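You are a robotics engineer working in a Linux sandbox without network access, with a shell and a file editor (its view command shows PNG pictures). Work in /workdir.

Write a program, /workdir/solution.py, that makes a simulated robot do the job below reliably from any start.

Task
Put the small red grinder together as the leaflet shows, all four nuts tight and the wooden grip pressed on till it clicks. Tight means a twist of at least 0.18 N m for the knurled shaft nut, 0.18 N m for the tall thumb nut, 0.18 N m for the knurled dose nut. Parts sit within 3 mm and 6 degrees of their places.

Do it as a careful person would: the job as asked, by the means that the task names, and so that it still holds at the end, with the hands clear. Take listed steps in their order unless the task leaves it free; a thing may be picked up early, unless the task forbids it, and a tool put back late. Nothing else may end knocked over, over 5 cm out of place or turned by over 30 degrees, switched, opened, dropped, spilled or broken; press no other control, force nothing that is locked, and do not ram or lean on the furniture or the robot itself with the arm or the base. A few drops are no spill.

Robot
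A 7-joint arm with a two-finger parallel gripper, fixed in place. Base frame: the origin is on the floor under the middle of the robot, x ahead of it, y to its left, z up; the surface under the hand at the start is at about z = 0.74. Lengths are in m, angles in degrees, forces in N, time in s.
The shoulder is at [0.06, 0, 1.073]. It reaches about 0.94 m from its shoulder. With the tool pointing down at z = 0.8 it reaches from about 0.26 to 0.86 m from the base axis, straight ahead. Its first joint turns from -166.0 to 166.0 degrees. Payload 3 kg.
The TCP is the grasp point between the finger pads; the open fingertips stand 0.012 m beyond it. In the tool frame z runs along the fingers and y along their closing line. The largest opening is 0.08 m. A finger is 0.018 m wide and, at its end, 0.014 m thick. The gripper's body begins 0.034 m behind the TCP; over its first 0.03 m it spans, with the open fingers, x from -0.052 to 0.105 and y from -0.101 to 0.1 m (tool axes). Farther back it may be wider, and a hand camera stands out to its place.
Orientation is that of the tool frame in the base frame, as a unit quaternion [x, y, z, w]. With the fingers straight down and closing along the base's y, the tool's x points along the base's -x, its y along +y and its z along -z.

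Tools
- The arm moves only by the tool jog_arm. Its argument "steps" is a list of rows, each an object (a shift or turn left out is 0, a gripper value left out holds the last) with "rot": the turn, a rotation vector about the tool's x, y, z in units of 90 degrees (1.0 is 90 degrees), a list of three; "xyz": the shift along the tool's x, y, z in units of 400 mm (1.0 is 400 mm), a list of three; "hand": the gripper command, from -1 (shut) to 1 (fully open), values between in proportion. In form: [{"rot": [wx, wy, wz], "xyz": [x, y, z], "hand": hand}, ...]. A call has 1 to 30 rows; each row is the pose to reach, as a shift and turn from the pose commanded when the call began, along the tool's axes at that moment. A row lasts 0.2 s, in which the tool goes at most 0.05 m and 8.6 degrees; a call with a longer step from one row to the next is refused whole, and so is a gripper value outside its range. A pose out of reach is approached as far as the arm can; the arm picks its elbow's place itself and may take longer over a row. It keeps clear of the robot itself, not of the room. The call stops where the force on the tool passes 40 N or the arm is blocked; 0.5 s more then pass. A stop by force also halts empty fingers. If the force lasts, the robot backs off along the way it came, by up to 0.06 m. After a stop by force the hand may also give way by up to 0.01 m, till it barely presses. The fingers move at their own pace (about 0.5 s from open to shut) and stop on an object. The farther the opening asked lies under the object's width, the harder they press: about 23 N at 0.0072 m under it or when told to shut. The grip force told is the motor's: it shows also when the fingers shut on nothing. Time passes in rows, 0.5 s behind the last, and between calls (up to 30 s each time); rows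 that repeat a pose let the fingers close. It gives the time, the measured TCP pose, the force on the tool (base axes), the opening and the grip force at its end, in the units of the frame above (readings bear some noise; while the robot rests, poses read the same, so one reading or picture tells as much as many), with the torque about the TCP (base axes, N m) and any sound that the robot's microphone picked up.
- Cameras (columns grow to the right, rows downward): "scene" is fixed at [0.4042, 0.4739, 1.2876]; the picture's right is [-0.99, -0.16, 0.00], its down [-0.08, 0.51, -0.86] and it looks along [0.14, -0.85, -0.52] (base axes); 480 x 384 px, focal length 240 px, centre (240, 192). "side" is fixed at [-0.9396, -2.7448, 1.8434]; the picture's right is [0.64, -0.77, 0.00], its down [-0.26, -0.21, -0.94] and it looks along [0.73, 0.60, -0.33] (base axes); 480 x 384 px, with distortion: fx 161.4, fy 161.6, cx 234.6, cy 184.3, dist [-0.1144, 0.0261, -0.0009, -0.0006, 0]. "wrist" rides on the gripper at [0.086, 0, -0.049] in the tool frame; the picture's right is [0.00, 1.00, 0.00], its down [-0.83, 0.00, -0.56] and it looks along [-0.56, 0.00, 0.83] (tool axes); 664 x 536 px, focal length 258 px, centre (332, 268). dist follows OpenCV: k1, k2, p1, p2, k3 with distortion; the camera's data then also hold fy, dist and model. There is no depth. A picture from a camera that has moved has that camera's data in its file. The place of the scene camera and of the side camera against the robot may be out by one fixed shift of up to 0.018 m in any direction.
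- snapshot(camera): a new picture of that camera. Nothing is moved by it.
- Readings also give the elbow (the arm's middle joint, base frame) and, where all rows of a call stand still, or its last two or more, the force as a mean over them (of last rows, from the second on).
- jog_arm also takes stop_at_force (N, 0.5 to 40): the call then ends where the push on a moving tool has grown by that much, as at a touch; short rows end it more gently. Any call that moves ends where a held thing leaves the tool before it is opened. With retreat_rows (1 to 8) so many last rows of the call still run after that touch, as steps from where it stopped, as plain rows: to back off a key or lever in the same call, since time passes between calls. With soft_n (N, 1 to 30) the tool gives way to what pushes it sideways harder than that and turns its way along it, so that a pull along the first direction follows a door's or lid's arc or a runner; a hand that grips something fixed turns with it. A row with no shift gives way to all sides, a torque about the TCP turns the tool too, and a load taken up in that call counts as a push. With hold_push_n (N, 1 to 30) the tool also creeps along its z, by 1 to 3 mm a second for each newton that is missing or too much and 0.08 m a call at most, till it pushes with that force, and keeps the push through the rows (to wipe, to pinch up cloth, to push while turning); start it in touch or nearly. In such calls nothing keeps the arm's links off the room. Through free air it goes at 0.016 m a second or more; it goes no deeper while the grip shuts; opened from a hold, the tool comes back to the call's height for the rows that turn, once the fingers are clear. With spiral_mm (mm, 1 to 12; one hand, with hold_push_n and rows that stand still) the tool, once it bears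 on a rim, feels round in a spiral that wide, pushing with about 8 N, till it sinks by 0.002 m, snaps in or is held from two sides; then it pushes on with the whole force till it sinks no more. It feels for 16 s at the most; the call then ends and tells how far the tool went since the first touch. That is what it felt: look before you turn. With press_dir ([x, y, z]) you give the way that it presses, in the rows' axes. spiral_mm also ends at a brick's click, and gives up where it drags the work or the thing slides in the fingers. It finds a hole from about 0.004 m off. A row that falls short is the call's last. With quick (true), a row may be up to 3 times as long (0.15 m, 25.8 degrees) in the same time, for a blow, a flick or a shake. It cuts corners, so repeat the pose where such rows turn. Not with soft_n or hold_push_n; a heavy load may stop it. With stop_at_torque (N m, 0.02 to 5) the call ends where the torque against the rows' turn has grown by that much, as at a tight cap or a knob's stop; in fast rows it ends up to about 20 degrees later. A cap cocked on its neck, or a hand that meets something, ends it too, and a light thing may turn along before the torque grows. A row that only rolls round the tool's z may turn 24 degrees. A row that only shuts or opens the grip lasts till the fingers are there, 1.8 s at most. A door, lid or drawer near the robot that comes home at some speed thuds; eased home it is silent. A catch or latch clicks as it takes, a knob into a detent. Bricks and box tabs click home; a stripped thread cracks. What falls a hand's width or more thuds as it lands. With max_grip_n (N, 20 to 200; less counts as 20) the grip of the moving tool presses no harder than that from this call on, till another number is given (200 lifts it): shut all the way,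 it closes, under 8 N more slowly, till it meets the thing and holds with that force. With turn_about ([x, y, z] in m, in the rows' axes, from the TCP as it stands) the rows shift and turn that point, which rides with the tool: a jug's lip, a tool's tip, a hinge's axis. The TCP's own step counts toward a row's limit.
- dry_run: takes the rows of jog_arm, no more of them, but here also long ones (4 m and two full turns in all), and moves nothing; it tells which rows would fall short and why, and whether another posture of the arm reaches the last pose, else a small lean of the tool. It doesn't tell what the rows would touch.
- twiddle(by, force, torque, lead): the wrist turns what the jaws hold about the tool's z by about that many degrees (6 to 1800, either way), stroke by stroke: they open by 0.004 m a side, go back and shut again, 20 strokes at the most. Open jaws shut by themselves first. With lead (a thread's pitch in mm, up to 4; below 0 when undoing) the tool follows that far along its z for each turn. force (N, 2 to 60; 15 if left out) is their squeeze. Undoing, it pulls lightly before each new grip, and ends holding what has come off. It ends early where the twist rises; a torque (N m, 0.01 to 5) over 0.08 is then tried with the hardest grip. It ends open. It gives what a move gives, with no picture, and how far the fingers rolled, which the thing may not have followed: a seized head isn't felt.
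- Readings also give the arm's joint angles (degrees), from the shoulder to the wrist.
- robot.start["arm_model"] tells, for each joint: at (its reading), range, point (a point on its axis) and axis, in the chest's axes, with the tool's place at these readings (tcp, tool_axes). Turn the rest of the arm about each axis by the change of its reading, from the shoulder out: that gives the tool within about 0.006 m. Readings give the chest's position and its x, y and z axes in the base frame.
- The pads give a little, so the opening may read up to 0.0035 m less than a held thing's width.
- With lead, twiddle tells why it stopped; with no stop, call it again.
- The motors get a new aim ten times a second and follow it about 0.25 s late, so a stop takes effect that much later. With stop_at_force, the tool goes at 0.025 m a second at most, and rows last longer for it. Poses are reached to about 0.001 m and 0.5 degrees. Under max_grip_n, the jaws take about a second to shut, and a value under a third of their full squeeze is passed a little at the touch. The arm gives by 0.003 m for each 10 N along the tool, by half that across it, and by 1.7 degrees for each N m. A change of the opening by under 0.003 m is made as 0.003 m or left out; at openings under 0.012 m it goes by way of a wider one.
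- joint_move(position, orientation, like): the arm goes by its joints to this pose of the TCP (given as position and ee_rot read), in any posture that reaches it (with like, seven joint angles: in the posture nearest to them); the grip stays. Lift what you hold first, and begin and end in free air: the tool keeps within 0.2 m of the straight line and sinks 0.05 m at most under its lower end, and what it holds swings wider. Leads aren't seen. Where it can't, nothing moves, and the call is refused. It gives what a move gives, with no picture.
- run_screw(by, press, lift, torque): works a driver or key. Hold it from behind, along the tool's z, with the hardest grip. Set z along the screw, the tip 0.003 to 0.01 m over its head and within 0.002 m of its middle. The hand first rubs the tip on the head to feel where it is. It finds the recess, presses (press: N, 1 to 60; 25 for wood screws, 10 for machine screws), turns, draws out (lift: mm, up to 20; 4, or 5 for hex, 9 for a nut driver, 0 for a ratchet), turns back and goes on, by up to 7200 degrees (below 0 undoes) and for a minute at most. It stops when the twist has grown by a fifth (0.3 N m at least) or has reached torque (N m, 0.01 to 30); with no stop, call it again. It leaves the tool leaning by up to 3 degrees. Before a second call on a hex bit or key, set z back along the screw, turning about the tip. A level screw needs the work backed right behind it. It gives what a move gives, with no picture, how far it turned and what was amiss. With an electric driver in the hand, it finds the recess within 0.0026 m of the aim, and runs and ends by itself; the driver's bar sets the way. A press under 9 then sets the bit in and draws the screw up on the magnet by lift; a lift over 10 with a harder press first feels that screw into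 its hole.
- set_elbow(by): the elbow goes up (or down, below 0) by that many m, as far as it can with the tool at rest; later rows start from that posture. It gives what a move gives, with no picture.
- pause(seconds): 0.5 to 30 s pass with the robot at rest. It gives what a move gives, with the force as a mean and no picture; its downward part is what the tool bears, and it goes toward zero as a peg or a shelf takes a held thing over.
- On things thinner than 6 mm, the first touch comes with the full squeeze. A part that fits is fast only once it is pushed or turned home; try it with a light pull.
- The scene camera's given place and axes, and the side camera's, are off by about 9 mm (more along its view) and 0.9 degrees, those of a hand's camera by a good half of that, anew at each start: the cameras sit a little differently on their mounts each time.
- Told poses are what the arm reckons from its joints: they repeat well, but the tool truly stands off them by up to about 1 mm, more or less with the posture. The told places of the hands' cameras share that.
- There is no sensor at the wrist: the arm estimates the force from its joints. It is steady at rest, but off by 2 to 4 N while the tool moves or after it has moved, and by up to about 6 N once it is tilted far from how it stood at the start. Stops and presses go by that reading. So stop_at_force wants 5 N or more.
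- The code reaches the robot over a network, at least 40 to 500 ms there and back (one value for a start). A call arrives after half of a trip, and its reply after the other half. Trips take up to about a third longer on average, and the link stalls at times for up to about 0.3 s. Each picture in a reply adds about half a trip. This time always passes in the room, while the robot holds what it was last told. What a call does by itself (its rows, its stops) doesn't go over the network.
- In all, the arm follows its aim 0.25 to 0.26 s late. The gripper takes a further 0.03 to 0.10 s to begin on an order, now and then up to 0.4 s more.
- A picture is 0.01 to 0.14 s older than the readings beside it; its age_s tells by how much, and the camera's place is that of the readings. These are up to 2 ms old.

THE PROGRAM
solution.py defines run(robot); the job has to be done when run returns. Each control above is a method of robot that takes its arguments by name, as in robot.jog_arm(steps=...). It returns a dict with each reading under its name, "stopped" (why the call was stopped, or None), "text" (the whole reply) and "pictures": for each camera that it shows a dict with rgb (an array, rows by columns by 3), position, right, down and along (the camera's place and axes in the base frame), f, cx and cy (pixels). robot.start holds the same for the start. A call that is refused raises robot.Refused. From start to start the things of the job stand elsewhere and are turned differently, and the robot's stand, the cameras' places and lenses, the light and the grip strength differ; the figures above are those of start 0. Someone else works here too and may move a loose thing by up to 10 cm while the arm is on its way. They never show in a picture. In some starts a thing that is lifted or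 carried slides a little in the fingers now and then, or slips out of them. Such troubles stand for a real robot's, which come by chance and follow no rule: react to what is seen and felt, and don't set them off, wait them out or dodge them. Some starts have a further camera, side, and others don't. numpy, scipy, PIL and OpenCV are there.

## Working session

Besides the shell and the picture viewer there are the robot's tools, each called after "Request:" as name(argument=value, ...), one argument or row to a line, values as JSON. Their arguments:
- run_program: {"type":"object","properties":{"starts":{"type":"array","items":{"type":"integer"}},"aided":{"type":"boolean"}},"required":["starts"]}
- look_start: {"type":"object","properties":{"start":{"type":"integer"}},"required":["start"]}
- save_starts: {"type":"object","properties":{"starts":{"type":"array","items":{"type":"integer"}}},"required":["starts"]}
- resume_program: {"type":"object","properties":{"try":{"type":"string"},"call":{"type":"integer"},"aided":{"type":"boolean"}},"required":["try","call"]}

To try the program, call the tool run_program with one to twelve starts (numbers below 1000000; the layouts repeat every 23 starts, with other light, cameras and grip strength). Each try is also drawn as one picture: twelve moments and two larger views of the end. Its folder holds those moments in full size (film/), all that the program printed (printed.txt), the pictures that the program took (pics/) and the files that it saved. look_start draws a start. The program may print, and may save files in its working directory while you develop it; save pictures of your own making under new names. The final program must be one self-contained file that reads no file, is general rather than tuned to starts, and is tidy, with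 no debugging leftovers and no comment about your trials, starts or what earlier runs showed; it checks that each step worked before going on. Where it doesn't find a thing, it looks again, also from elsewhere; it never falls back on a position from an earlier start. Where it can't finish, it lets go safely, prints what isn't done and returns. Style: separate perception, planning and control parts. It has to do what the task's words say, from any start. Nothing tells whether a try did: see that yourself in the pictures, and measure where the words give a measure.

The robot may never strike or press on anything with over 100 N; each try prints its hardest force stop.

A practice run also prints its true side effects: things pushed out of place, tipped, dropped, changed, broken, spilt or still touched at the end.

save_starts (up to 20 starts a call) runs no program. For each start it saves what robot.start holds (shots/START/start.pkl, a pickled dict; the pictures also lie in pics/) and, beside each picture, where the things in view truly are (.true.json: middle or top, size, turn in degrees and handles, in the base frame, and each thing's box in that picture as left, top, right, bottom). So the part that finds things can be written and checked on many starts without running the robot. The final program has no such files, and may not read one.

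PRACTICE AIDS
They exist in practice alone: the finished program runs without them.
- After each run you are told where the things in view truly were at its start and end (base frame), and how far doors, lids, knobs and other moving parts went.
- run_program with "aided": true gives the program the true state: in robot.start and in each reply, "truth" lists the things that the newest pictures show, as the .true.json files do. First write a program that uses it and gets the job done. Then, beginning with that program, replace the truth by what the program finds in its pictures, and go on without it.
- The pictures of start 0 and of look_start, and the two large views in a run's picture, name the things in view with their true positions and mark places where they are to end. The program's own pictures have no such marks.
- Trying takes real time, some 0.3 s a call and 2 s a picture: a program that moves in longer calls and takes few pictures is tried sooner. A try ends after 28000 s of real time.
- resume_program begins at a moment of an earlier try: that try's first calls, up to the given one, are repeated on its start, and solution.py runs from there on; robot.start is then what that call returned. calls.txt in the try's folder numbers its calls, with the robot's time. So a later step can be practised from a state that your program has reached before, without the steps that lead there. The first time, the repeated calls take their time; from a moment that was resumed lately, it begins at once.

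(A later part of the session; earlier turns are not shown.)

```bash
cd /workdir && cat src/h_hand.py
```

```text
class Worker:
    """Moves about the table, looks at things, picks them up and puts them down."""

    def __init__(self, robot):
        self.arm = Arm(robot)
        self.planner = Planner(self.arm.chain)
        self.bench = None
        self.load = None
        self.grasp = None
        self.given_up = []
        self.first_view = View(robot.start["pictures"]["wrist"], self.arm.pose, self.arm.opening, self.arm.mount)
        azimuths = heading(self.arm.pose[:3, 3]) + np.radians([0, 40, -40, -80, 80])
        self.lookouts = itertools.cycle([None] + [reach * level(azimuth) + (TABLE + 0.1) * Z
                                                  for reach in (0.62, 0.5, 0.75) for azimuth in azimuths])

    @property
    def room(self):
        """Till the table has been surveyed, the hand stays above all that may stand on it."""
        if self.bench and self.bench.surveyed:
            return Room(self.bench.things)
        return Room(self.bench.things if self.bench else [], TABLE + 0.27)

    @property
    def carried(self):
        return Thing(self.load.kind, self.arm.pose @ self.load.pose)

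    # Moving

    def travel(self, goal, joints):
        """Goes to a pose by a free way. Near things it rises and sinks by feel."""
        arm, room, carried = self.arm, self.room, finger_points(round(self.arm.opening, 3))
        if self.load:
            carried = np.vstack([carried, apply(self.load.pose, self.load.shape.skin(6 * MM))])
        wishes = goal, joints, carried, bool(self.load) and not self.bench.missing
        legs = (self.planner.route(room, arm.aim, arm.joints, *wishes)
                or self.planner.route(Room(room.things), arm.aim, arm.chain.solve(arm.aim[None])[0][0], *wishes))
        if legs is None:
            self.leave((), min(arm.aim[2, 3] + 0.08, TABLE + 0.35))
            raise Setback("there is no free way")
        ends = placed(np.array([arm.aim, goal]), np.vstack([HAND_POINTS, carried]))
        hemmed_in, tight = ~room.whole.clears(ends, 10) | [False, ends[2, 1].min() < TABLE + 0.1]
        arrived = (not hemmed_in or arm.feel(legs[0][0], 12, 5 * MM)) and arm.follow(legs[:2])
        self.check_load()
        if arrived:
            self.mind_elbow(room, joints)
        if arrived and apart(arm.aim, goal)[0] > 1.5 * MM:
            arrived = arm.feel(goal, 8, 5 * MM) if tight else arm.follow(legs[2:])
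            self.check_load()
        if not arrived or apart(arm.pose, goal)[0] > 6 * MM:
            raise Setback("the arm was stopped on its way")

    def mind_elbow(self, room, joints):
        """Undoes the elbow's drift from a planned posture, and does so exactly where the forearm will be short of room."""
        arm, chain = self.arm, self.arm.chain
        arm.raise_elbow(joints)
        drifted = chain.solve(chain.forward(joints[None])[0], arm.joints)[0]
        planned, feared = room.crowding(chain.links(np.vstack([joints, drifted])))
        posture = chain.solve(arm.aim[None], joints)[0][0]
        if feared > max(3.5, planned + 0.5) and np.abs(posture - arm.joints).max() < 35 * DEG and not arm.flipped:
            arm.take_posture(posture)

    def unwind(self):
        """If the shoulder or the forearm has swung round, sets it right, high above everything."""
        arm = self.arm
        if arm.flipped or abs(arm.joints[4]) > 95 * DEG:
            try:
                self.upright(0.5 * level(heading(arm.pose[:3, 3])) + (TABLE + 0.42) * Z, arm.opening, 0)
            except Setback:
                self.leave((), TABLE + 0.4)
            if arm.pose[2, 3] > TABLE + 0.38:
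                arm.take_posture(arm.chain.solve(arm.pose[None])[0][0])

    def check_load(self):
        if self.load and abs(self.arm.opening - self.load.opening) > min(5 * MM, self.load.opening / 2):
            raise Setback(f"the {self.load.kind.name} has slipped")

    def leave(self, way, height):
        """Draws the tool out by the corners of a way, then up till the fingers are so high."""
        start = self.arm.aim
        for corner in way:
            self.arm.feel(shifted(start, corner), 12)
        self.arm.feel(raised(self.arm.aim, height), 12)

    # Looking

    def views(self, points, distance, count=1, earlier=(), **wishes):
        """Pictures of the points from so many sides."""
        views = []
        for _ in range(count):
            stance = self.planner.vantage(self.room, self.arm.joints, self.arm.mount, points, distance,
                                          [*earlier, *views], **wishes)
            if stance:
                self.travel(*stance)
                views.append(self.arm.look())
        return views

    def explore(self):
        """Finds the grinder, calibrates the camera on it and surveys the table; tells whether the grinder was seen."""
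        self.bench, self.arm.mount.error = None, np.eye(4)
        lookout = next(self.lookouts)
        views = [self.first_view] if lookout is None else self.views(lookout[None], 0.4)
        body = find_body(views[0]) if views else None
        if body is None:
            return False
        bench = self.bench = Bench(body)
        views = self.views(apply(body, np.array([[45, 0, 190]]) * MM), 0.2, 6)
        if bench.calibrate(views) < 0.55:
            raise Setback("the grinder does not show clearly")
        views += self.survey()
        bench.things += find_easels(bench.body.pose, views) + [Thing(NEXT_TABLE, bench.body.pose)]
        bench.search(views, 0.5)
        bench.search(views, 0.3)
        bench.surveyed = True
        return True

    def survey(self, distance=0.38, leans=(22, 34, 10, 46)):
        patch = np.array(list(itertools.product((-60, 0, 60), (-80, 0, 80), [5])))
        places = ([(180, y, 0) for y in range(-450, 451, 225)] + [(-50, y, 0) for y in (420, 180)]
                  + [(-150, 0, 0)] + [(-50, y, 0) for y in (-180, -420)])
        return [view for place in places for view in
                self.views(apply(self.bench.body.pose, (patch + place) * MM), distance, leans=leans)]

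    def seek(self):
        """Looks for whatever is missing: where it was lost, then all over the table, then once more from other sides."""
        bench, views = self.bench, []
        rounds = [(bench.clue, lambda: self.scan(bench.clue), 0.5)] * (bench.clue is not None)
        rounds += [(None, lambda: self.survey(0.3), 0.42), (None, lambda: self.survey(0.3, (46, 34, 58, 22)), 0.33)]
        for about, look, least in rounds:
            wanted = [kind for kind in bench.missing if kind not in self.given_up]
            if not wanted:
                break
            bench.surveyed = bench.fallen.isdisjoint(wanted)
            try:
                views = look() + views[:10]
            finally:
                bench.surveyed = True
            bench.search(views[:10], 0.5, about)
            for kind in wanted:
                if kind.holds and kind in bench.missing:
                    self.rummage(kind, views, least)
        bench.search(views, 0.3)
        bench.clue, self.given_up = None, list(bench.missing)

    def scan(self, about):
        """Views of the table about a point, and of the grinder if a thing has fallen near it."""
        bench = self.bench
        views = self.views(about * [1, 1, 0] + np.array([0.08 * level(angle) + (TABLE + 0.01) * Z for angle in range(6)]), 0.3, 3)
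        grinder = apply(bench.body.pose, np.array([(0, 0, 150), (112, 0, 110), (150, 0, 20), (100, 90, 5), (100, -90, 5)]) * MM)
        if not bench.surveyed and np.linalg.norm((grinder - about)[:, :2], axis=1).min() < 0.15:
            views += self.views(grinder, 0.26, 5, leans=(34, 46, 22, 58, 10))
        return views

    def rummage(self, kind, views, least):
        """Has a close look wherever the views suggest that a thing lies, any way up, till it is found."""
        bench = self.bench
        for suspect in Rummage(bench.body.pose, views, kind, bench.things).suspects():
            bench.things.append(suspect)
            try:
                close = self.views(suspect.points(), 0.15 + 1.5 * kind.shape.span, 3)
            finally:
                bench.things.remove(suspect)
            score, pose = Rummage(bench.body.pose, close, kind, bench.things).match(suspect.middle)
            if score > least:
                return bench.add(kind, pose)

    def examine(self, points, distance, count):
        """Has a close look at a place on the table, and at the loose things around it."""
        views = self.views(points, distance, count)
        if not self.bench.review(views, points.mean(axis=0)):
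            raise Setback("something is not where it was")
        return views

    # Handling

    def pick(self, access, views):
        """Grips a thing that the views show and lifts it a little."""
        arm, planned = self.arm, access.thing
        thing = min(self.bench.loose(planned.kind), key=lambda other: np.linalg.norm(other.middle - planned.middle))
        name, back, clear = thing.kind.name, (0, *access.open_way)[-1], thing.high[2] + 25 * MM
        self.planner.shunned.append(planned.pose @ access.grasp)
        arm.spread(access.opening)
        self.travel(raised(shifted(planned.pose @ access.grasp, back), clear), access.joints)
        view = arm.look()
        there = all(self.bench.confirm(thing, some) is not False for some in ([view], views + [view]))
        pose = min((version.pose for version in thing.versions()), key=lambda pose: apart(pose, planned.pose)[1])
        if not there or np.greater(apart(pose, planned.pose), (5 * MM, 8 * DEG)).any():
            self.planner.shunned.pop()
            raise Setback(f"the {name} is not where it was")
        tool = pose @ access.grasp
        arm.follow([[raised(shifted(tool, back), clear - 8 * MM)]])
        try:
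            if not all(arm.feel(shifted(tool, corner), step=3 * MM) for corner in (*access.open_way, 0)):
                raise Setback(f"something is in the way to the {name}")
            if arm.reading["stopped"]:
                arm.follow([[shifted(arm.aim, 0.7 * MM * Z)]])
            arm.spread(0)
            if not max(access.width - 4.5 * MM, 0.7 * MM) < arm.opening < access.width + 2.5 * MM:
                raise Setback(f"the fingers did not close well on the {name}")
            view = arm.look()
            miss = apply(inverse(tool), view.tool[:3, 3]) * [1, 0, 1]
            self.load, self.grasp = Load(thing.kind, frame(-miss) @ inverse(access.grasp), view), access.grasp
        except Setback:
            arm.spread(access.opening)
            self.leave(access.open_way, clear)
            raise
        self.planner.shunned.pop()
        self.bench.things.remove(thing)
        start = arm.aim
        for corner in (*access.held_way, (0, *access.held_way)[-1] + 25 * MM * Z):
            arm.feel(shifted(start, corner), 12)
            self.check_load()

    def replan(self, sites):
        """The best access for the load as it now sits in the fingers; sites gives the places for some grasps."""
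        self.grasp = inverse(self.load.pose)
        access = self.planner.placing(sites(Grasps(self.load.kind, [(self.grasp, self.load.opening + MM, 0.0)])))
        if access is None:
            raise Setback(f"the {self.load.kind.name} cannot be placed as it is held")
        return access

    def bring(self, access, height, sites):
        """Carries the load till its foot is at that height over its place, and looks how it sits in the fingers.

        Gives the access, chosen anew if the load has slid, the tool's pose at the place, and the view.
        """
        for _ in range(5):
            place = access.thing.pose @ access.grasp @ inverse(self.grasp)
            hover = shifted(place, (0, *access.held_way)[-1])
            self.travel(shifted(hover, max(12 * MM, height - hover[2, 3]) * Z) @ inverse(self.load.pose), access.joints)
            view = self.arm.look()
            if self.load.track(view) < 0.28:
                raise Setback(f"the {self.load.kind.name} has shifted in the fingers")
            if np.less(apart(self.load.pose, inverse(self.grasp)), (2.5 * MM, 3 * DEG)).all():
                return access, place @ inverse(self.load.pose), view
            access = self.replan(sites)
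        raise Setback(f"the {self.load.kind.name} keeps sliding in the fingers")

    def release(self, access, thing):
        self.arm.spread(access.opening)
        self.load = None
        self.bench.things.append(thing)
        self.leave(access.open_way, thing.high[2] + 20 * MM)

    def spare_places(self, grasps):
        wishes = self.room, self.carried, grasps
        return self.planner.spare_places(*wishes) + self.planner.tipped_places(*wishes)

    def set_down(self, access):
        """Puts the load on the table."""
        access, tool, _ = self.bring(access, access.thing.pose[2, 3] + 25 * MM, self.spare_places)
        self.arm.feel(shifted(tool, -2 * MM * Z), 5, 2 * MM)
        self.check_load()
        thing = Thing(self.load.kind, self.load.kind.settled(access.thing.pose), loose=True)
        self.release(access, thing)
        if apart(thing.pose, access.thing.pose)[1] > 26 * DEG or thing.kind in self.bench.fallen:
            self.bench.drop(thing)

    def shift(self, move):
        """Moves a loose thing to a spare place, once that is seen to be still free."""
        self.examine(move.place.thing.points(), 0.28, 1)
        thing = move.pick.thing
        self.pick(move.pick, self.examine(thing.points(), 0.17 + thing.shape.span, 2))
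        self.set_down(move.place)

    def holding(self):
        """Whether the load is still between the fingers, once they have had time to close."""
        if self.load:
            self.arm.rest()
        return bool(self.load) and self.arm.opening > 0.7 * MM

    def recover(self):
        """After a setback: frees the hand, and finds again what has been lost."""
        if self.holding():
            try:
                self.load.opening = self.arm.opening
                self.set_down(self.replan(self.spare_places))
            except Setback as setback:
                print(setback)
                self.put_down_blindly()
        if self.load:
            self.bench.drop(self.carried)
            self.load = None
        self.unwind()
        if self.bench and self.bench.clue is not None:
            self.seek()

    def put_down_blindly(self):
        """Lowers whatever is in the fingers onto a spare spot till it touches, and lets go."""
        arm = self.arm
        if self.holding():
            spot = self.planner.spare_spot(self.room, self.carried)
            tool = self.upright(spot + 15 * MM * Z, arm.opening, 2 * self.load.shape.span)
            arm.feel(tool, 5, 2 * MM)
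            arm.spread(arm.opening + 14 * MM)
            self.leave((), TABLE + 0.12)

    def upright(self, point, opening, above):
        """Goes so far above a point with the tool pointing down; gives the tool's pose at the point."""
        strokes = [[frame(point, turn(Z * yaw * DEG) @ leaning(0))] for yaw in range(0, 360, 15)]
        (tool,), joints = self.stance(self.room, strokes, opening)
        self.travel(shifted(tool, above * Z), joints)
        return tool

    def stance(self, room, strokes, opening):
        stance = self.planner.stance(room, strokes, opening)
        if stance is None:
            raise Setback("there is no room for the hand")
        return stance
```

```bash
cd /workdir && cat src/i_job.py src/g_arm.py
```

```text
class Fitter(Worker):
    """Does the job: fits the parts one by one, and checks each."""

    def __init__(self, robot):
        super().__init__(robot)
        self.placed = {}
        self.begun = set()
        self.home = set()
        self.tried = set()

    def insert(self, step, access):
        """Lowers the load onto its seat, and lets go of it there."""
        arm, bench, body = self.arm, self.bench, self.bench.body.pose
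        entry = (body @ step.seat)[2, 3] + step.entry
        for _ in range(3):
            access, tool, view = self.bring(access, entry + 12 * MM,
                                            lambda grasps: self.planner.seats(self.room, step, body, grasps))
            tool = bench.sighted_body([view], [(self.load.shape, view.tool @ self.load.pose)]) @ inverse(body) @ tool
            depth, dropped = entry - access.thing.pose[2, 3], access.thing.pose[2, 3] > step.landing(body)[2, 3] + MM
            corners = [shifted(tool, corner) for corner in access.held_way[::-1]]
            arm.follow([[shifted((corners + [tool])[0], (depth + 4 * MM) * Z)]])
            goal = shifted(tool, (0 if dropped else -1.5 * MM) * Z)
            passed = list(itertools.takewhile(lambda pose: arm.feel(pose, 8 if corners else 6, 2 * MM, 7 * MM), corners + [goal]))
            self.check_load()
            if arm.pose[2, 3] - tool[2, 3] > 2.5 * MM and not corners:
                arm.search_hole(8)
                self.check_load()
                arm.feel(frame(np.r_[arm.aim[:2, 3], goal[2, 3]], goal[:3, :3]), step=2 * MM)
            if arm.pose[2, 3] - tool[2, 3] < max(2.5 * MM, depth - 12 * MM) and np.linalg.norm((arm.pose - tool)[:2, 3]) < 6 * MM:
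                return self.leave_on_seat(step, access)
            for pose in passed[::-1]:
                arm.feel(pose, 12)
        self.planner.shunned.append(tool)
        raise Setback(f"the {step.kind.name} does not go in")

    def leave_on_seat(self, step, access):
        self.placed[step] = Thing(step.kind, step.landing(self.bench.body.pose))
        self.release(access, self.placed[step])

    def sits(self, part, step, finished):
        """Looks whether the part is in its place on the grinder. If it is not, it counts as loose or lost.

        A part that spins freely is set straight only once.
        """
        bench, aligned = self.bench, step.keyed or step not in self.tried
        pose = bench.body.pose @ step.seat if finished else step.landing(bench.body.pose)
        self.tried.add(step)
        part.move(pose)
        part.loose, views = False, []
        for count in (2, 1):
            views += self.views(part.points(), 0.13 + part.shape.span, count, views, leans=(46, 34, 58, 22))
            part.move(pose)
            shows = bench.inspect(part, views, step.entry)
            if shows and step.takes(part.pose, pose, finished, aligned):
                part.move(part.pose if step.finish == "push" and not finished else pose)
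                return True
        part.loose = True
        if not shows:
            bench.drop(part)
        return False

    def grasp_nut(self, nut):
        """Lowers the open fingers about a nut; tells whether they got there."""
        opening = 2 * nut.shape.high[0] + 12 * MM
        self.arm.spread(opening)
        return self.arm.feel(self.upright(nut.pose[:3, 3] + (nut.shape.high[2] + 3.5 * MM) * Z, opening, 25 * MM))

    def screw(self, step, nut):
        """Runs a nut down its thread; tells whether it came to be tight."""
        arm, tight, rest = self.arm, False, (nut.pose - self.bench.body.pose @ step.seat)[2, 3]
        if self.grasp_nut(nut):
            start = arm.pose[2, 3]
            for _ in range(5):
                if not tight and start - arm.pose[2, 3] < rest + 2 * MM:
                    tight = arm.twiddle(1800)
            nut.move(shifted(nut.pose, -np.clip(start - arm.pose[2, 3], 0, rest) * Z))
        self.leave((), nut.high[2] + 27 * MM)
        return tight

    def unscrew(self, nut):
        """Undoes a nut that has stuck on its thread."""
        if self.grasp_nut(nut):
            self.arm.twiddle(-1800)
            self.arm.spread(2 * nut.shape.high[0] + 12 * MM)
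        self.leave((), nut.high[2] + 27 * MM)

    def press(self, step, part):
        """Presses a part home with the shut fingers; tells whether it has clicked."""
        arm, top = self.arm, (self.bench.body.pose @ step.seat)[2, 3] + part.shape.high[2]
        arm.spread(0)
        tool = self.upright(np.r_[part.pose[:2, 3], top + 26 * MM], 0, 15 * MM)
        arm.feel(shifted(tool, -15 * MM * Z), step=2 * MM)
        goal = shifted(tool, -25 * MM * Z)
        arm.follow([[goal]], apart(arm.aim, goal)[0] / 29, stop_at_force=30)
        self.leave((), part.high[2] + 20 * MM)
        return bool(arm.sounds)

    def push(self, step, part):
        """Pushes the tray to the end of its rails with the shut fingers; tells whether it got there."""
        arm, body = self.arm, self.bench.body.pose
        strokes, run_up = [], apart(part.pose, body @ step.seat)[0] + 9 * MM
        for place, roll, leans in itertools.product((0, -20, 20), (0, -15, 15, -28, 28), ((0, 10), (0, 18), (10, 25))):
            corner = body @ step.seat @ frame((part.shape.high[0], place * MM, 10 * MM))
            strokes.append([corner @ frame(short * X, turn(X * roll * DEG) @ turn(Y * lean * DEG) @ turn(X * np.pi))
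                            @ frame((9 * MM, 0, -12 * MM)) for short, lean in zip((run_up, 0), leans)])
        (start, end), joints = self.stance(self.room.without(part), strokes, 0)
        arm.spread(0)
        self.travel(shifted(start, 25 * MM * Z), joints)
        if arm.feel(start):
            arm.feel(shifted(end, -8 * MM * body[:3, 0]), 8, 2 * MM)
        home = apart(arm.pose, end)[0] < 6 * MM
        self.leave([12 * MM * body[:3, 0]], part.high[2] + 20 * MM)
        return home

    def deliver(self, step):
        """Brings a step's part to its seat, or does what has to be done first; tells whether it is there."""
        bench, body = self.bench, self.bench.body.pose
        if not bench.loose(step.kind):
            self.given_up = []
            self.seek()
        if not bench.loose(step.kind):
            raise Impasse(f"the {step.kind.name} is not to be seen")
        thing = min(bench.loose(step.kind), key=lambda thing: self.planner.effort(bench.things, thing))
        views = self.examine(thing.points(), 0.17 + thing.shape.span, 2)
        move, direct = self.planner.transfer(self.room, thing, step, body)
        if move is None:
            bench.drop(thing)
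            raise Impasse(f"the hand cannot get at the {step.kind.name}")
        if not direct:
            self.shift(move)
            return False
        self.pick(move.pick, views)
        self.arm.sounds.clear()
        try:
            self.insert(step, move.place)
        except Setback:
            if not self.load or self.holding() or np.linalg.norm((self.carried.pose - step.landing(body))[:2, 3]) > 15 * MM:
                raise
            print(f"the {step.kind.name} has slipped over its seat")
            self.leave_on_seat(step, move.place)
        return True

    def attempt(self, step):
        """Carries a step on from where it was left off; tells whether it is done."""
        if step not in self.placed and not self.deliver(step):
            return False
        part = self.placed[step]
        good = step in self.begun or self.sits(part, step, not step.finish)
        if good and step.finish:
            self.begun.add(step)
            if any(getattr(self, step.finish)(step, part) for _ in range(3)):
                self.home.add(step)
            good = self.sits(part, step, True)
            self.begun.remove(step)
            if not good and step.finish == "screw" and part in self.bench.things:
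                self.unscrew(part)
        del self.placed[step]
        if not good:
            self.home.discard(step)
            raise Setback(f"the {step.kind.name} does not sit right")
        self.bench.fitted[step] = part
        return True

    def persist(self, task, tries):
        """Repeats a task till it tells that it is done, recovering from each setback."""
        while tries > 0:
            try:
                self.recover()
                if task():
                    return True
                tries -= 1
            except (Setback, ValueError, IndexError, cv2.error) as setback:
                print(setback)
                tries -= 6 if isinstance(setback, Impasse) else 1
        return False

    def fit(self, step):
        return self.persist(lambda: self.attempt(step), 18)

    def fetch_early(self):
        """Puts aside a part that could not be reached later, over the parts before it; tells whether none is left."""
        self.seek()
        for index, step in enumerate(STEPS):
            for thing in self.bench.loose(step.kind):
                if self.planner.walled_in(self.room, thing, STEPS[:index], self.bench.body.pose):
                    move = self.planner.aside(self.room, thing, fitting_grasps(thing.kind))
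                    if move:
                        self.shift(move)
                        return False
        return True

    def still_sits(self, step):
        """Looks at a fitted part once more, and fits it anew if it has been disturbed."""
        part = self.bench.fitted.get(step)
        if part and not self.sits(part, step, True):
            del self.bench.fitted[step]
        return step in self.bench.fitted or self.attempt(step)

    def assemble(self):
        """Gives the steps that are not done."""
        if not self.persist(self.explore, 20):
            return STEPS
        self.persist(self.fetch_early, 6)
        if all(self.fit(step) for step in STEPS):
            for step in STEPS:
                if step.kind in OUTERMOST:
                    self.persist(functools.partial(self.still_sits, step), 4)
        self.persist(lambda: True, 3)
        return [step for step in STEPS if step not in self.bench.fitted or step.finish and step not in self.home]


def run(robot):
    for step in Fitter(robot).assemble():
        print(f"not done: the {step.kind.name} is not fitted")


# ======================================================================================
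# Control
# ======================================================================================

class Setback(Exception):
    """Something went otherwise than planned."""


class Impasse(Setback):
    """A setback that trying again will hardly overcome."""


class Arm:
    """The robot's controls in terms of poses."""

    def __init__(self, robot):
        self.robot = robot
        self.reading = robot.start
        self.aim = self.pose
        self.chain = Chain(robot.start)
        self.mount = Mount()
        self.sounds = []

    @property
    def pose(self):
        return frame(self.reading["position"], Rotation.from_quat(self.reading["ee_rot"]).as_matrix())

    @property
    def joints(self):
        """The joint angles; of the two sets for the shoulder that give this posture, the usual one."""
        joints = np.radians(self.reading["joint angles"])
        if self.flipped:
            joints[:3] = wrap(joints[0] + np.pi), -joints[1], wrap(joints[2] + np.pi)
        return joints

    @property
    def flipped(self):
        return abs(self.reading["joint angles"][2]) > 100

    @property
    def opening(self):
        return self.reading["opening"]

    @property
    def halted(self):
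        return bool(self.reading["stopped"]) or self.said("out of reach")

    def said(self, words):
        return words in self.reading["text"]

    def call(self, control, **arguments):
        try:
            self.reading = getattr(self.robot, control)(**arguments)
        except self.robot.Refused as refusal:
            raise Setback(f"{control} was refused: {refusal}") from refusal
        self.sounds += [self.reading["heard"]] if self.reading.get("heard") else []

    def reckon(self, aim):
        """Keeps track of the commanded pose, which the readings give only with some play."""
        lost = self.halted or self.said("commanded pose is now the measured") or apart(aim, self.pose)[0] > 12 * MM
        self.aim = self.pose if lost else between(aim, self.pose, [0.5])[0]

    def follow(self, legs, step=35 * MM, **guards):
        """Takes the tool through the poses of each leg, resting between legs; tells whether nothing stopped it."""
        way = [self.aim]
        for leg in legs:
            poses = np.array([way[-1], *leg])
            moves = [apart(first, second) for first, second in zip(poses, poses[1:])]
            rows = np.r_[0, np.cumsum([max(shift / step, swing / (7 * DEG)) + 1e-9 for shift, swing in moves])]
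            if rows[-1] * step > 0.05 * MM:
                way += [way[-1]] * 2 * (len(way) > 1)
                for place in np.interp(np.linspace(0, rows[-1], int(rows[-1]) + 2)[1:], rows, np.arange(len(rows))):
                    index = min(int(place), len(leg) - 1)
                    way.append(between(poses[index], poses[index + 1], [place - index])[0])
        for first in range(1, len(way), 30):
            poses = np.array(way[first:first + 30])
            rows = [{"xyz": (move[:3, 3] / 0.4).tolist(), "rot": (turn_vector(move) / (90 * DEG)).tolist()}
                    for move in inverse(self.aim) @ poses]
            self.call("jog_arm", steps=rows, **guards)
            self.reckon(poses[-1])
            if self.halted:
                return False
        return True

    def raise_elbow(self, joints):
        """Brings the elbow, which drifts sideways as the tool moves, back up to where that posture has it."""
        postures, slack = self.chain.solve(self.aim[None], joints)
        planned, now = self.chain.forward(np.array([postures[0], self.joints]))[1][:, 3]
        if slack[0] > 0 and np.linalg.norm(planned - now) > 60 * MM and planned[2] > now[2] + 5 * MM:
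            self.call("set_elbow", by=float(planned[2] - now[2]))
            self.reckon(self.aim)

    def take_posture(self, joints):
        self.call("joint_move", position=self.aim[:3, 3].tolist(), like=np.degrees(joints).tolist(),
                  orientation=Rotation.from_matrix(self.aim[:3, :3]).as_quat().tolist())
        self.reckon(self.aim)

    def feel(self, goal, force=6.0, step=4 * MM, play=2 * MM):
        """Moves slowly and straight toward the goal till something is in the way; tells whether it got there.

        The force is only estimated, so a touch counts once it has been felt twice.
        """
        left = np.inf
        while not self.follow([[goal]], step, stop_at_force=force):
            before, left = left, apart(self.pose, goal)[0]
            if not 3 * MM < left < before - 2.5 * MM or self.said("left the tool"):
                break
        return apart(self.pose, goal)[0] < play

    def search_hole(self, force):
        """Presses down and feels round in a spiral."""
        self.call("jog_arm", steps=[{}] * 3, hold_push_n=force, spiral_mm=4, press_dir=(-self.aim[2, :3]).tolist())
        self.aim = self.pose

    def twiddle(self, angle):
        """Turns a nut along its thread; tells whether it came to be tight."""
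        self.call("twiddle", by=angle, force=20, torque=0.3, lead=np.sign(angle) * PITCH / MM)
        self.aim = self.pose
        return self.said("torque asked for")

    def spread(self, opening):
        self.call("jog_arm", steps=[{"hand": float(np.clip(opening / (40 * MM) - 1, -1, 1))}])

    def rest(self):
        self.call("pause", seconds=0.5)
        self.reckon(self.aim)

    def look(self):
        self.rest()
        return View(self.robot.snapshot(camera="wrist")["pictures"]["wrist"], self.pose, self.opening, self.mount)
```

```bash
cd /workdir && sed -n 1,330p src/f_plan.py
```

```text
def surface(shape, step):
    points = shape.skin(step)
    return np.float32(points[shape.distance(points) > -0.1 * step])


@functools.lru_cache(maxsize=None)
def finger_points(opening):
    return surface(Shape(*finger_blocks(opening, opening)), 4 * MM)


def placed(poses, points):
    """The points as each of the poses places them; x, y and z come first."""
    poses = np.float32(poses).transpose(1, 0, 2)[:3]
    return poses[..., :3] @ np.float32(points.T) + poses[..., 3:]


HAND_POINTS = surface(HAND, 11 * MM)
HAND_CORNERS = np.vstack([solid.hull() for solid in HAND.solids])
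# Margins in mm, from the least that will do, and the cost of having none wider.
FINGER_MARGINS = ((1, 3.0), (2, 1.5), (3.5, 0.5), (6, 0.0))
HAND_MARGINS = ((3.5, 3.0), (7, 1.0), (13, 0.0))
PLAYS = ((6.5, 0.0), (4.5, 0.5), (2.8, 1.5))


class Relief:
    """The tops and undersides of things, or of what they have above some height, over a square of level cells."""

    def __init__(self, things, middle, reach, cell, above=0.0):
        self.low = np.float32(middle[:2]) - reach
        self.cell = cell
        self.size = int(2 * reach / cell)
        layers = np.full((2, self.size ** 2), -9, np.float32)
        for thing in things:
            if (np.abs(thing.low + thing.high - 2 * middle) < thing.high - thing.low + 2 * reach)[:2].all():
                points = placed(thing.pose[None], thing.shape.skin(1.3 * cell))[:, 0]
                points = points[:, points[2] > above]
                for layer, sign in zip(layers, (1, -1)):
                    np.maximum.at(layer, self.cells(points), sign * points[2])
        layers = layers.reshape(2, self.size, self.size)
        layers[:, [0, -1]] = layers[:, :, [0, -1]] = -9
        self.layers = [cv2.morphologyEx(layer, cv2.MORPH_CLOSE, np.ones((3, 3))) for layer in layers]
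        self.grown = {}

    def cells(self, points):
        row, column = (np.clip((points[axis] - self.low[axis]) / self.cell, 0, self.size - 1).astype(np.int32)
                       for axis in (0, 1))
        return row * self.size + column

    def layer(self, index, margin):
        """The tops (0) or the negated undersides (1), grown by a margin in mm."""
        if (index, margin) not in self.grown:
            grow = cv2.dilate if margin > 0 else cv2.erode
            disc = cv2.getStructuringElement(cv2.MORPH_ELLIPSE, (2 * round(abs(margin) * MM / self.cell) + 1,) * 2)
            layer = grow(self.layers[index], disc) + np.float32(margin * MM)
            layer[[0, -1]] = layer[:, [0, -1]] = -9
            self.grown[index, margin] = layer.ravel()
        return self.grown[index, margin]

    def crowding(self, points, margins, way=()):
        """The cost, for each set of points, of leaving by the corners of a way and then straight up."""
        costs = np.zeros(points.shape[1])
        stops = [np.zeros(3)] + [start + share * (end - start) for start, end in zip([np.zeros(3), *way], way)
                                 for share in (0.1, 0.25, 0.5, 0.75, 1)]
        for stop in stops:
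            moved = points + np.float32(np.atleast_2d(stop)).T[..., None]
            cells, here = self.cells(moved), np.full(len(costs), np.inf)
            for margin, cost in margins:
                clear = moved[2] > self.layer(0, margin)[cells]
                if stop is not stops[-1]:
                    clear |= -moved[2] > self.layer(1, margin)[cells]
                here[clear.all(axis=1)] = cost
            costs = np.maximum(costs, here)
        return costs

    def clears(self, points, margin, way=()):
        return self.crowding(points, [(margin, 0.0)], way) == 0

    def covers(self, points):
        """Whether something hangs or lies over any of the points."""
        undersides = -self.layer(1, -1.5)[self.cells(points)]
        return ((undersides > points[2] + 4 * MM) & (undersides < 8)).any()


class Room:
    """What the arm has to keep clear of: things, and a level floor."""

    def __init__(self, things, floor=TABLE):
        self.things = list(things)
        self.floor = floor
        self.reliefs = {}

    def without(self, thing):
        return Room([other for other in self.things if other is not thing], self.floor)

    def whole(self):
        return Relief(self.things, np.zeros(3), 1.2, 4 * MM)

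    def astray(self):
        return Relief([thing for thing in self.things if thing.loose], np.zeros(3), 1.2, 8 * MM)

    def headroom(self, points):
        """How far each set of points may sink and stay well above things, wherever a loose one may have been put."""
        tops = np.maximum(self.whole.layer(0, 20)[self.whole.cells(points)],
                          self.astray.layer(0, 120)[self.astray.cells(points)] - 105 * MM)
        return (points[2] - np.maximum(tops, self.floor + 35 * MM)).min(axis=1)

    def about(self, point):
        key = tuple(np.round(point[:2] / 0.05))
        if key not in self.reliefs:
            self.reliefs[key] = Relief(self.things, np.r_[key, 0] * 0.05, 0.26, MM)
        return self.reliefs[key]

    def heights(self, points):
        return points[2].min(axis=-1) - self.floor

    def crowding(self, balls):
        """The cost, for each set of the arm's balls, of being so near to things."""
        gaps = balls[..., 2].min(axis=1) - self.floor
        for thing in self.things:
            near = ((balls > thing.low - 80 * MM) & (balls < thing.high + 80 * MM)).all(axis=2)
            if near.any():
                np.minimum.at(gaps, np.nonzero(near)[0], thing.shape.distance(apply(inverse(thing.pose), balls[near])))
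        return np.where(gaps > 51 * MM, 6 * np.maximum(0, (82 * MM - gaps) / (27 * MM)) ** 2, np.inf)


class Grasps:
    """Poses of the tool in a thing's frame. A row holds one grasp and those that the thing's symmetry makes of it."""

    def __init__(self, kind, grasps):
        poses, self.widths, self.costs = map(np.array, zip(*grasps))
        count = kind.folds or 36
        turns = np.array([frame(rotation=turn(Z * 2 * np.pi * index / count)) for index in range(count)])
        self.poses = turns @ poses[:, None]


def leaning(lean):
    """The tool's rotation when it points down, but for a lean about its closing line that raises the camera."""
    return turn(Y * lean) @ np.diag([-1.0, 1, -1])


def pinches(kind, hold, lean, heights, backs):
    """The grasps of one hold with the tool leaning so far about the fingers' closing line."""
    rotation = leaning(lean)
    yaws = np.arange(0, 360 / kind.folds, 360 / hold.turns) * DEG if kind.folds else [0.0]
    touched = np.array(list(itertools.product((-3.5 * MM, 3.5 * MM), np.array([-1, 1]) * (hold.width / 2 - MM), [hold.span.mean()])))
    for (rank, height), place, back in itertools.product(heights, hold.places, backs if lean else [0]):
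        pose = frame(np.r_[place, height] + back * np.sign(lean) * X - PAD_MIDDLE * rotation[:, 2], rotation)
        line = apply(inverse(pose), np.r_[place, 0] + np.linspace(*hold.span, 100)[:, None] * Z)
        contact = np.mean(np.abs(line[:, ::2] - [0, PAD_MIDDLE]).max(axis=1) < 8.5 * MM) * np.ptp(hold.span)
        cost = hold.cost + 0.4 * rank + back / (6 * MM) + 2 * max(0.0, 1 - contact / (9 * MM))
        for turned in (frame(rotation=turn(Z * yaw)) for yaw in yaws if contact > min(4 * MM, 0.9 * np.ptp(hold.span))):
            if (kind.shape.distance(apply(turned, np.r_[place, 0] + touched)).max() < 2 * MM
                    and kind.shape.distance(apply(turned @ pose, finger_points(hold.width + 2 * MM))).min() > 0.2 * MM):
                yield turned @ pose, hold.width, cost


@functools.lru_cache(maxsize=None)
def fitting_grasps(kind):
    """Every pinch across the thing's axis by which it can be fitted."""
    leans = np.r_[0:45:5, 45:141 if kind.rolls else 61:7.5] * DEG
    grasps = []
    for hold, lean in itertools.product(kind.holds, np.r_[leans, -leans[1:]]):
        lowest = hold.floor + 1.8 * MM + 8.6 * MM * np.cos(lean) + 9 * MM * abs(np.sin(lean))
        grasps += pinches(kind, hold, lean, enumerate(np.unique(np.maximum(hold.heights, lowest))), hold.backs)
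    return Grasps(kind, grasps)


@functools.lru_cache(maxsize=None)
def turning_grasps(kind):
    """Pinches across the thing's axis from every side, its underside too."""
    grasps = []
    for hold, lean in itertools.product([*kind.holds, *kind.spare_holds], np.arange(-174, 181, 6) * DEG):
        heights = [(0, hold.span.mean()), *enumerate(hold.heights, 1), *enumerate(hold.span.sum() - hold.heights, 1)]
        grasps += pinches(kind, hold, lean, heights, (0, 4 * MM)[:1 + (hold.width > 8 * MM)])
    return Grasps(kind, grasps)


@functools.lru_cache(maxsize=None)
def slanting_grasps(kind):
    """Pinches of a lying thing by its ends or corners: good enough to shift it, but not to fit it."""
    skin, grasps = kind.shape.skin(MM), []
    skin = skin[np.abs(skin[:, 0]) < 3 * MM]
    for slant, height, lean, back in itertools.product(
            np.arange(-70, 71, 10) * DEG, np.linspace(0.2, 0.8, 5) * kind.shape.high[2],
            np.arange(-40, 41, 10) * DEG, np.array([0, 3.5]) * MM):
        flat = turn(X * slant) @ np.array([-Y, Z, -X]).T
        strip = (skin - height * Z) @ flat
        strip = strip[np.abs(strip[:, 0]) < 9 * MM]
        if not len(strip):
            continue
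        ends = np.array([strip[side * strip[:, 1] > (side * strip[:, 1]).max() - 0.4 * MM].mean(axis=0) for side in (-1, 1)])
        width, skew = round(np.ptp(strip[:, 1]) / (2 * MM)) * 2 * MM, np.abs(ends[:, 0]).max()
        if skew < 5.5 * MM:
            pose = frame(height * Z + flat @ [0, ends[:, 1].mean(), -back], flat @ turn(Y * lean)) @ frame(-PAD_MIDDLE * Z)
            if kind.shape.distance(apply(pose, finger_points(width + 4 * MM))).min() > 0.2 * MM:
                grasps.append((pose, width, (skew + back) / (3 * MM)))
    return Grasps(kind, grasps)


def releases(kind, grasp):
    """The rotations at which a thing so gripped may be let go over the table, and the cost of how it will then lie."""
    leans = np.arange(-180, 180, 6)
    rotations = np.array([leaning(lean * DEG) for lean in leans]) @ grasp[:3, :3].T
    rests = kind.tips_to(rotations)
    costs = (rests + np.roll(rests, 1) + np.roll(rests, -1)) / (12 * DEG) + tilt(rotations) / (6 * DEG)
    return [(rotation, cost) for lean, rotation, cost in zip(leans, rotations, costs) if -55 < lean < 75]


class Access(NamedTuple):
    """How the hand gets at a thing: its way out when open, and its way out when it holds the thing."""
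    cost: float
    thing: Thing
    grasp: np.ndarray
    joints: np.ndarray
    width: float
    opening: float
    open_way: tuple
    held_way: tuple


class Site:
    """The ways to get at a thing at one pose among others, worked out as they are asked for.

    For a place where the thing is to be put, held_way says how it gets there; it goes ahead of the hand.
    """

    def __init__(self, chain, others, thing, grasps, held_way=None, cost=0.0):
        self.chain = chain
        self.others = others
        self.thing = thing
        self.grasps = grasps
        self.held_way = held_way
        self.tools = thing.pose @ grasps.poses
        lean = np.pi - tilt(self.tools)
        lowest = self.tools[..., 2, 3] + (self.tools[..., 2, :3] @ HAND_CORNERS.T).min(axis=-1) - others.floor
        self.costs = np.where(lean < 75 * DEG, cost + (lean / (30 * DEG)) ** 2, np.inf)
        self.costs += np.where(lowest > 3.5 * MM, np.maximum(0, 1 - lowest / (10 * MM)), np.inf)
        if held_way:
            self.costs[(self.tools[..., :3, 3] - thing.middle) @ held_way[-1] < 0] = np.inf
        self.accesses = {}

    def own(self):
        return Relief([self.thing], self.thing.middle, self.thing.shape.span + 20 * MM, MM)

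    def lifts(self):
        """The ways by which the thing itself can leave its place, and their costs."""
        if self.held_way is not None:
            return [(self.held_way, 0.0)]
        points = placed(self.thing.pose[None], self.thing.shape.skin(2 * MM))
        near, rise, low = self.others.about(self.thing.middle), 4 * MM * Z, self.thing.low[2]
        if 12 * MM < low - TABLE < 30 * MM:  # it may lie on the grinder's base, under the doser
            near = Relief(self.others.things, self.thing.middle, self.thing.shape.span + 60 * MM, MM, low + 10 * MM)
        ways = [(rise, rise + 45 * MM * level(angle)) for angle in np.arange(0, 360, 30) * DEG]
        return [((), 0.0)] * (not near.covers(points)) + [(way, 1.5) for way in ways if near.clears(points, -1.5, way)[0]]

    def passes(self, points, margin, way):
        """Whether each set of points gets past the thing itself: by a straight way, if there is one, and then up."""
        free = self.own.clears(points + np.float32(way[0]).T[..., None] if way else points, margin)
        for share in (0, 0.15, 0.35, 0.6) if way else ():
            local = apply(inverse(self.thing.pose), points.transpose(1, 2, 0) + share * way[0][:, None])
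            near = np.linalg.norm(local - self.thing.shape.middle, axis=2) < self.thing.shape.span + margin * MM
            free[np.nonzero(near)[0][self.thing.shape.distance(local[near]) < 0.6 * margin * MM]] = False
        return free

    def best(self, rows):
        """For each row of grasps, the cheapest access or None."""
        fresh = [row for row in rows if row not in self.accesses]
        self.accesses.update(dict.fromkeys(fresh))
        for width in np.unique(self.grasps.widths[fresh]):
            wanted = np.isin(np.arange(len(self.costs)), fresh) & (self.grasps.widths == width)
            chosen = np.argwhere(np.isfinite(self.costs) & wanted[:, None])
            for some in batches(len(chosen), 150):
                for (row, _), access in zip(chosen[some], self.assess(tuple(chosen[some].T), width)):
                    if access.cost < (self.accesses[row].cost if self.accesses[row] else np.inf):
                        self.accesses[row] = access
        return [self.accesses[row] for row in rows]

    def assess(self, chosen, width):
        tools, near = self.tools[chosen], self.others.about(self.thing.middle)
        hand, shut = placed(tools, HAND_POINTS), placed(tools, finger_points(width))
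        costs, openings, backed = np.full(len(tools), np.inf), np.zeros(len(tools)), np.zeros(len(tools), bool)
        back = -60 * MM * tools[:, :3, 2]
        for slanting in (False, True):
            rest = np.flatnonzero((costs > 2) & (tools[:, 2, 2] > -0.98) if slanting else costs > 0)
            way = (back[rest],) if slanting else ()
            extra = slanting + near.crowding(hand[:, rest], HAND_MARGINS, way)
            extra[~self.passes(hand[:, rest], HAND_MARGINS[0][0], way)] = np.inf
            for play, cost in PLAYS:
                opening = float(np.clip(width + 2 * play * MM, 13 * MM, 80 * MM))
                live = extra + cost < costs[rest]
                index, live_way = rest[live], tuple(corner[live] for corner in way)
                fingers = placed(tools[index], finger_points(opening))
                total = extra[live] + cost + near.crowding(fingers, FINGER_MARGINS, live_way)
                better = (total < costs[index]) & self.passes(fingers, 1, live_way) & (self.others.heights(fingers) > MM)
                costs[index[better]], openings[index[better]], backed[index[better]] = total[better], opening, slanting
        lift = np.full(len(tools), -1)
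        for number, (way, cost) in enumerate(self.lifts):
            rest = np.flatnonzero(np.isfinite(costs) & (lift < 0))
            extra = 0.5 * near.crowding(shut[:, rest], FINGER_MARGINS, way) + cost
            good = np.isfinite(extra) & near.clears(hand[:, rest], HAND_MARGINS[0][0], way)
            costs[rest[good]] += extra[good]
            lift[rest[good]] = number
        costs[lift < 0] = np.inf
        joints, live = np.zeros((len(tools), 7)), lift >= 0
        if live.any():
            joints[live], slack = self.chain.solve(tools[live])
            costs[live] += (self.costs[chosen][live] + self.chain.strain(joints[live], slack)
                            + self.others.crowding(self.chain.links(joints[live])))
            hovers = tools.copy()
            hovers[:, :3, 3] += back * backed[:, None]
            hovers[:, 2, 3] = np.maximum(hovers[:, 2, 3], self.thing.high[2] + 37 * MM)
            costs[np.flatnonzero(live)[self.chain.solve(hovers[live], joints[live])[1] < 0]] = np.inf
            for corner in (self.held_way or ())[-2:]:
                costs[live] += self.chain.strain(*self.chain.solve(frame(corner) @ tools[live], joints[live])) / 2
        return [Access(costs[index], self.thing, grasp, joints[index], width, openings[index],
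                       (back[index],) if backed[index] else (), self.lifts[lift[index]][0] if live[index] else ())
                for index, grasp in enumerate(self.grasps.poses[chosen])]


class Transfer(NamedTuple):
    cost: float
    pick: Access
    place: Access
```

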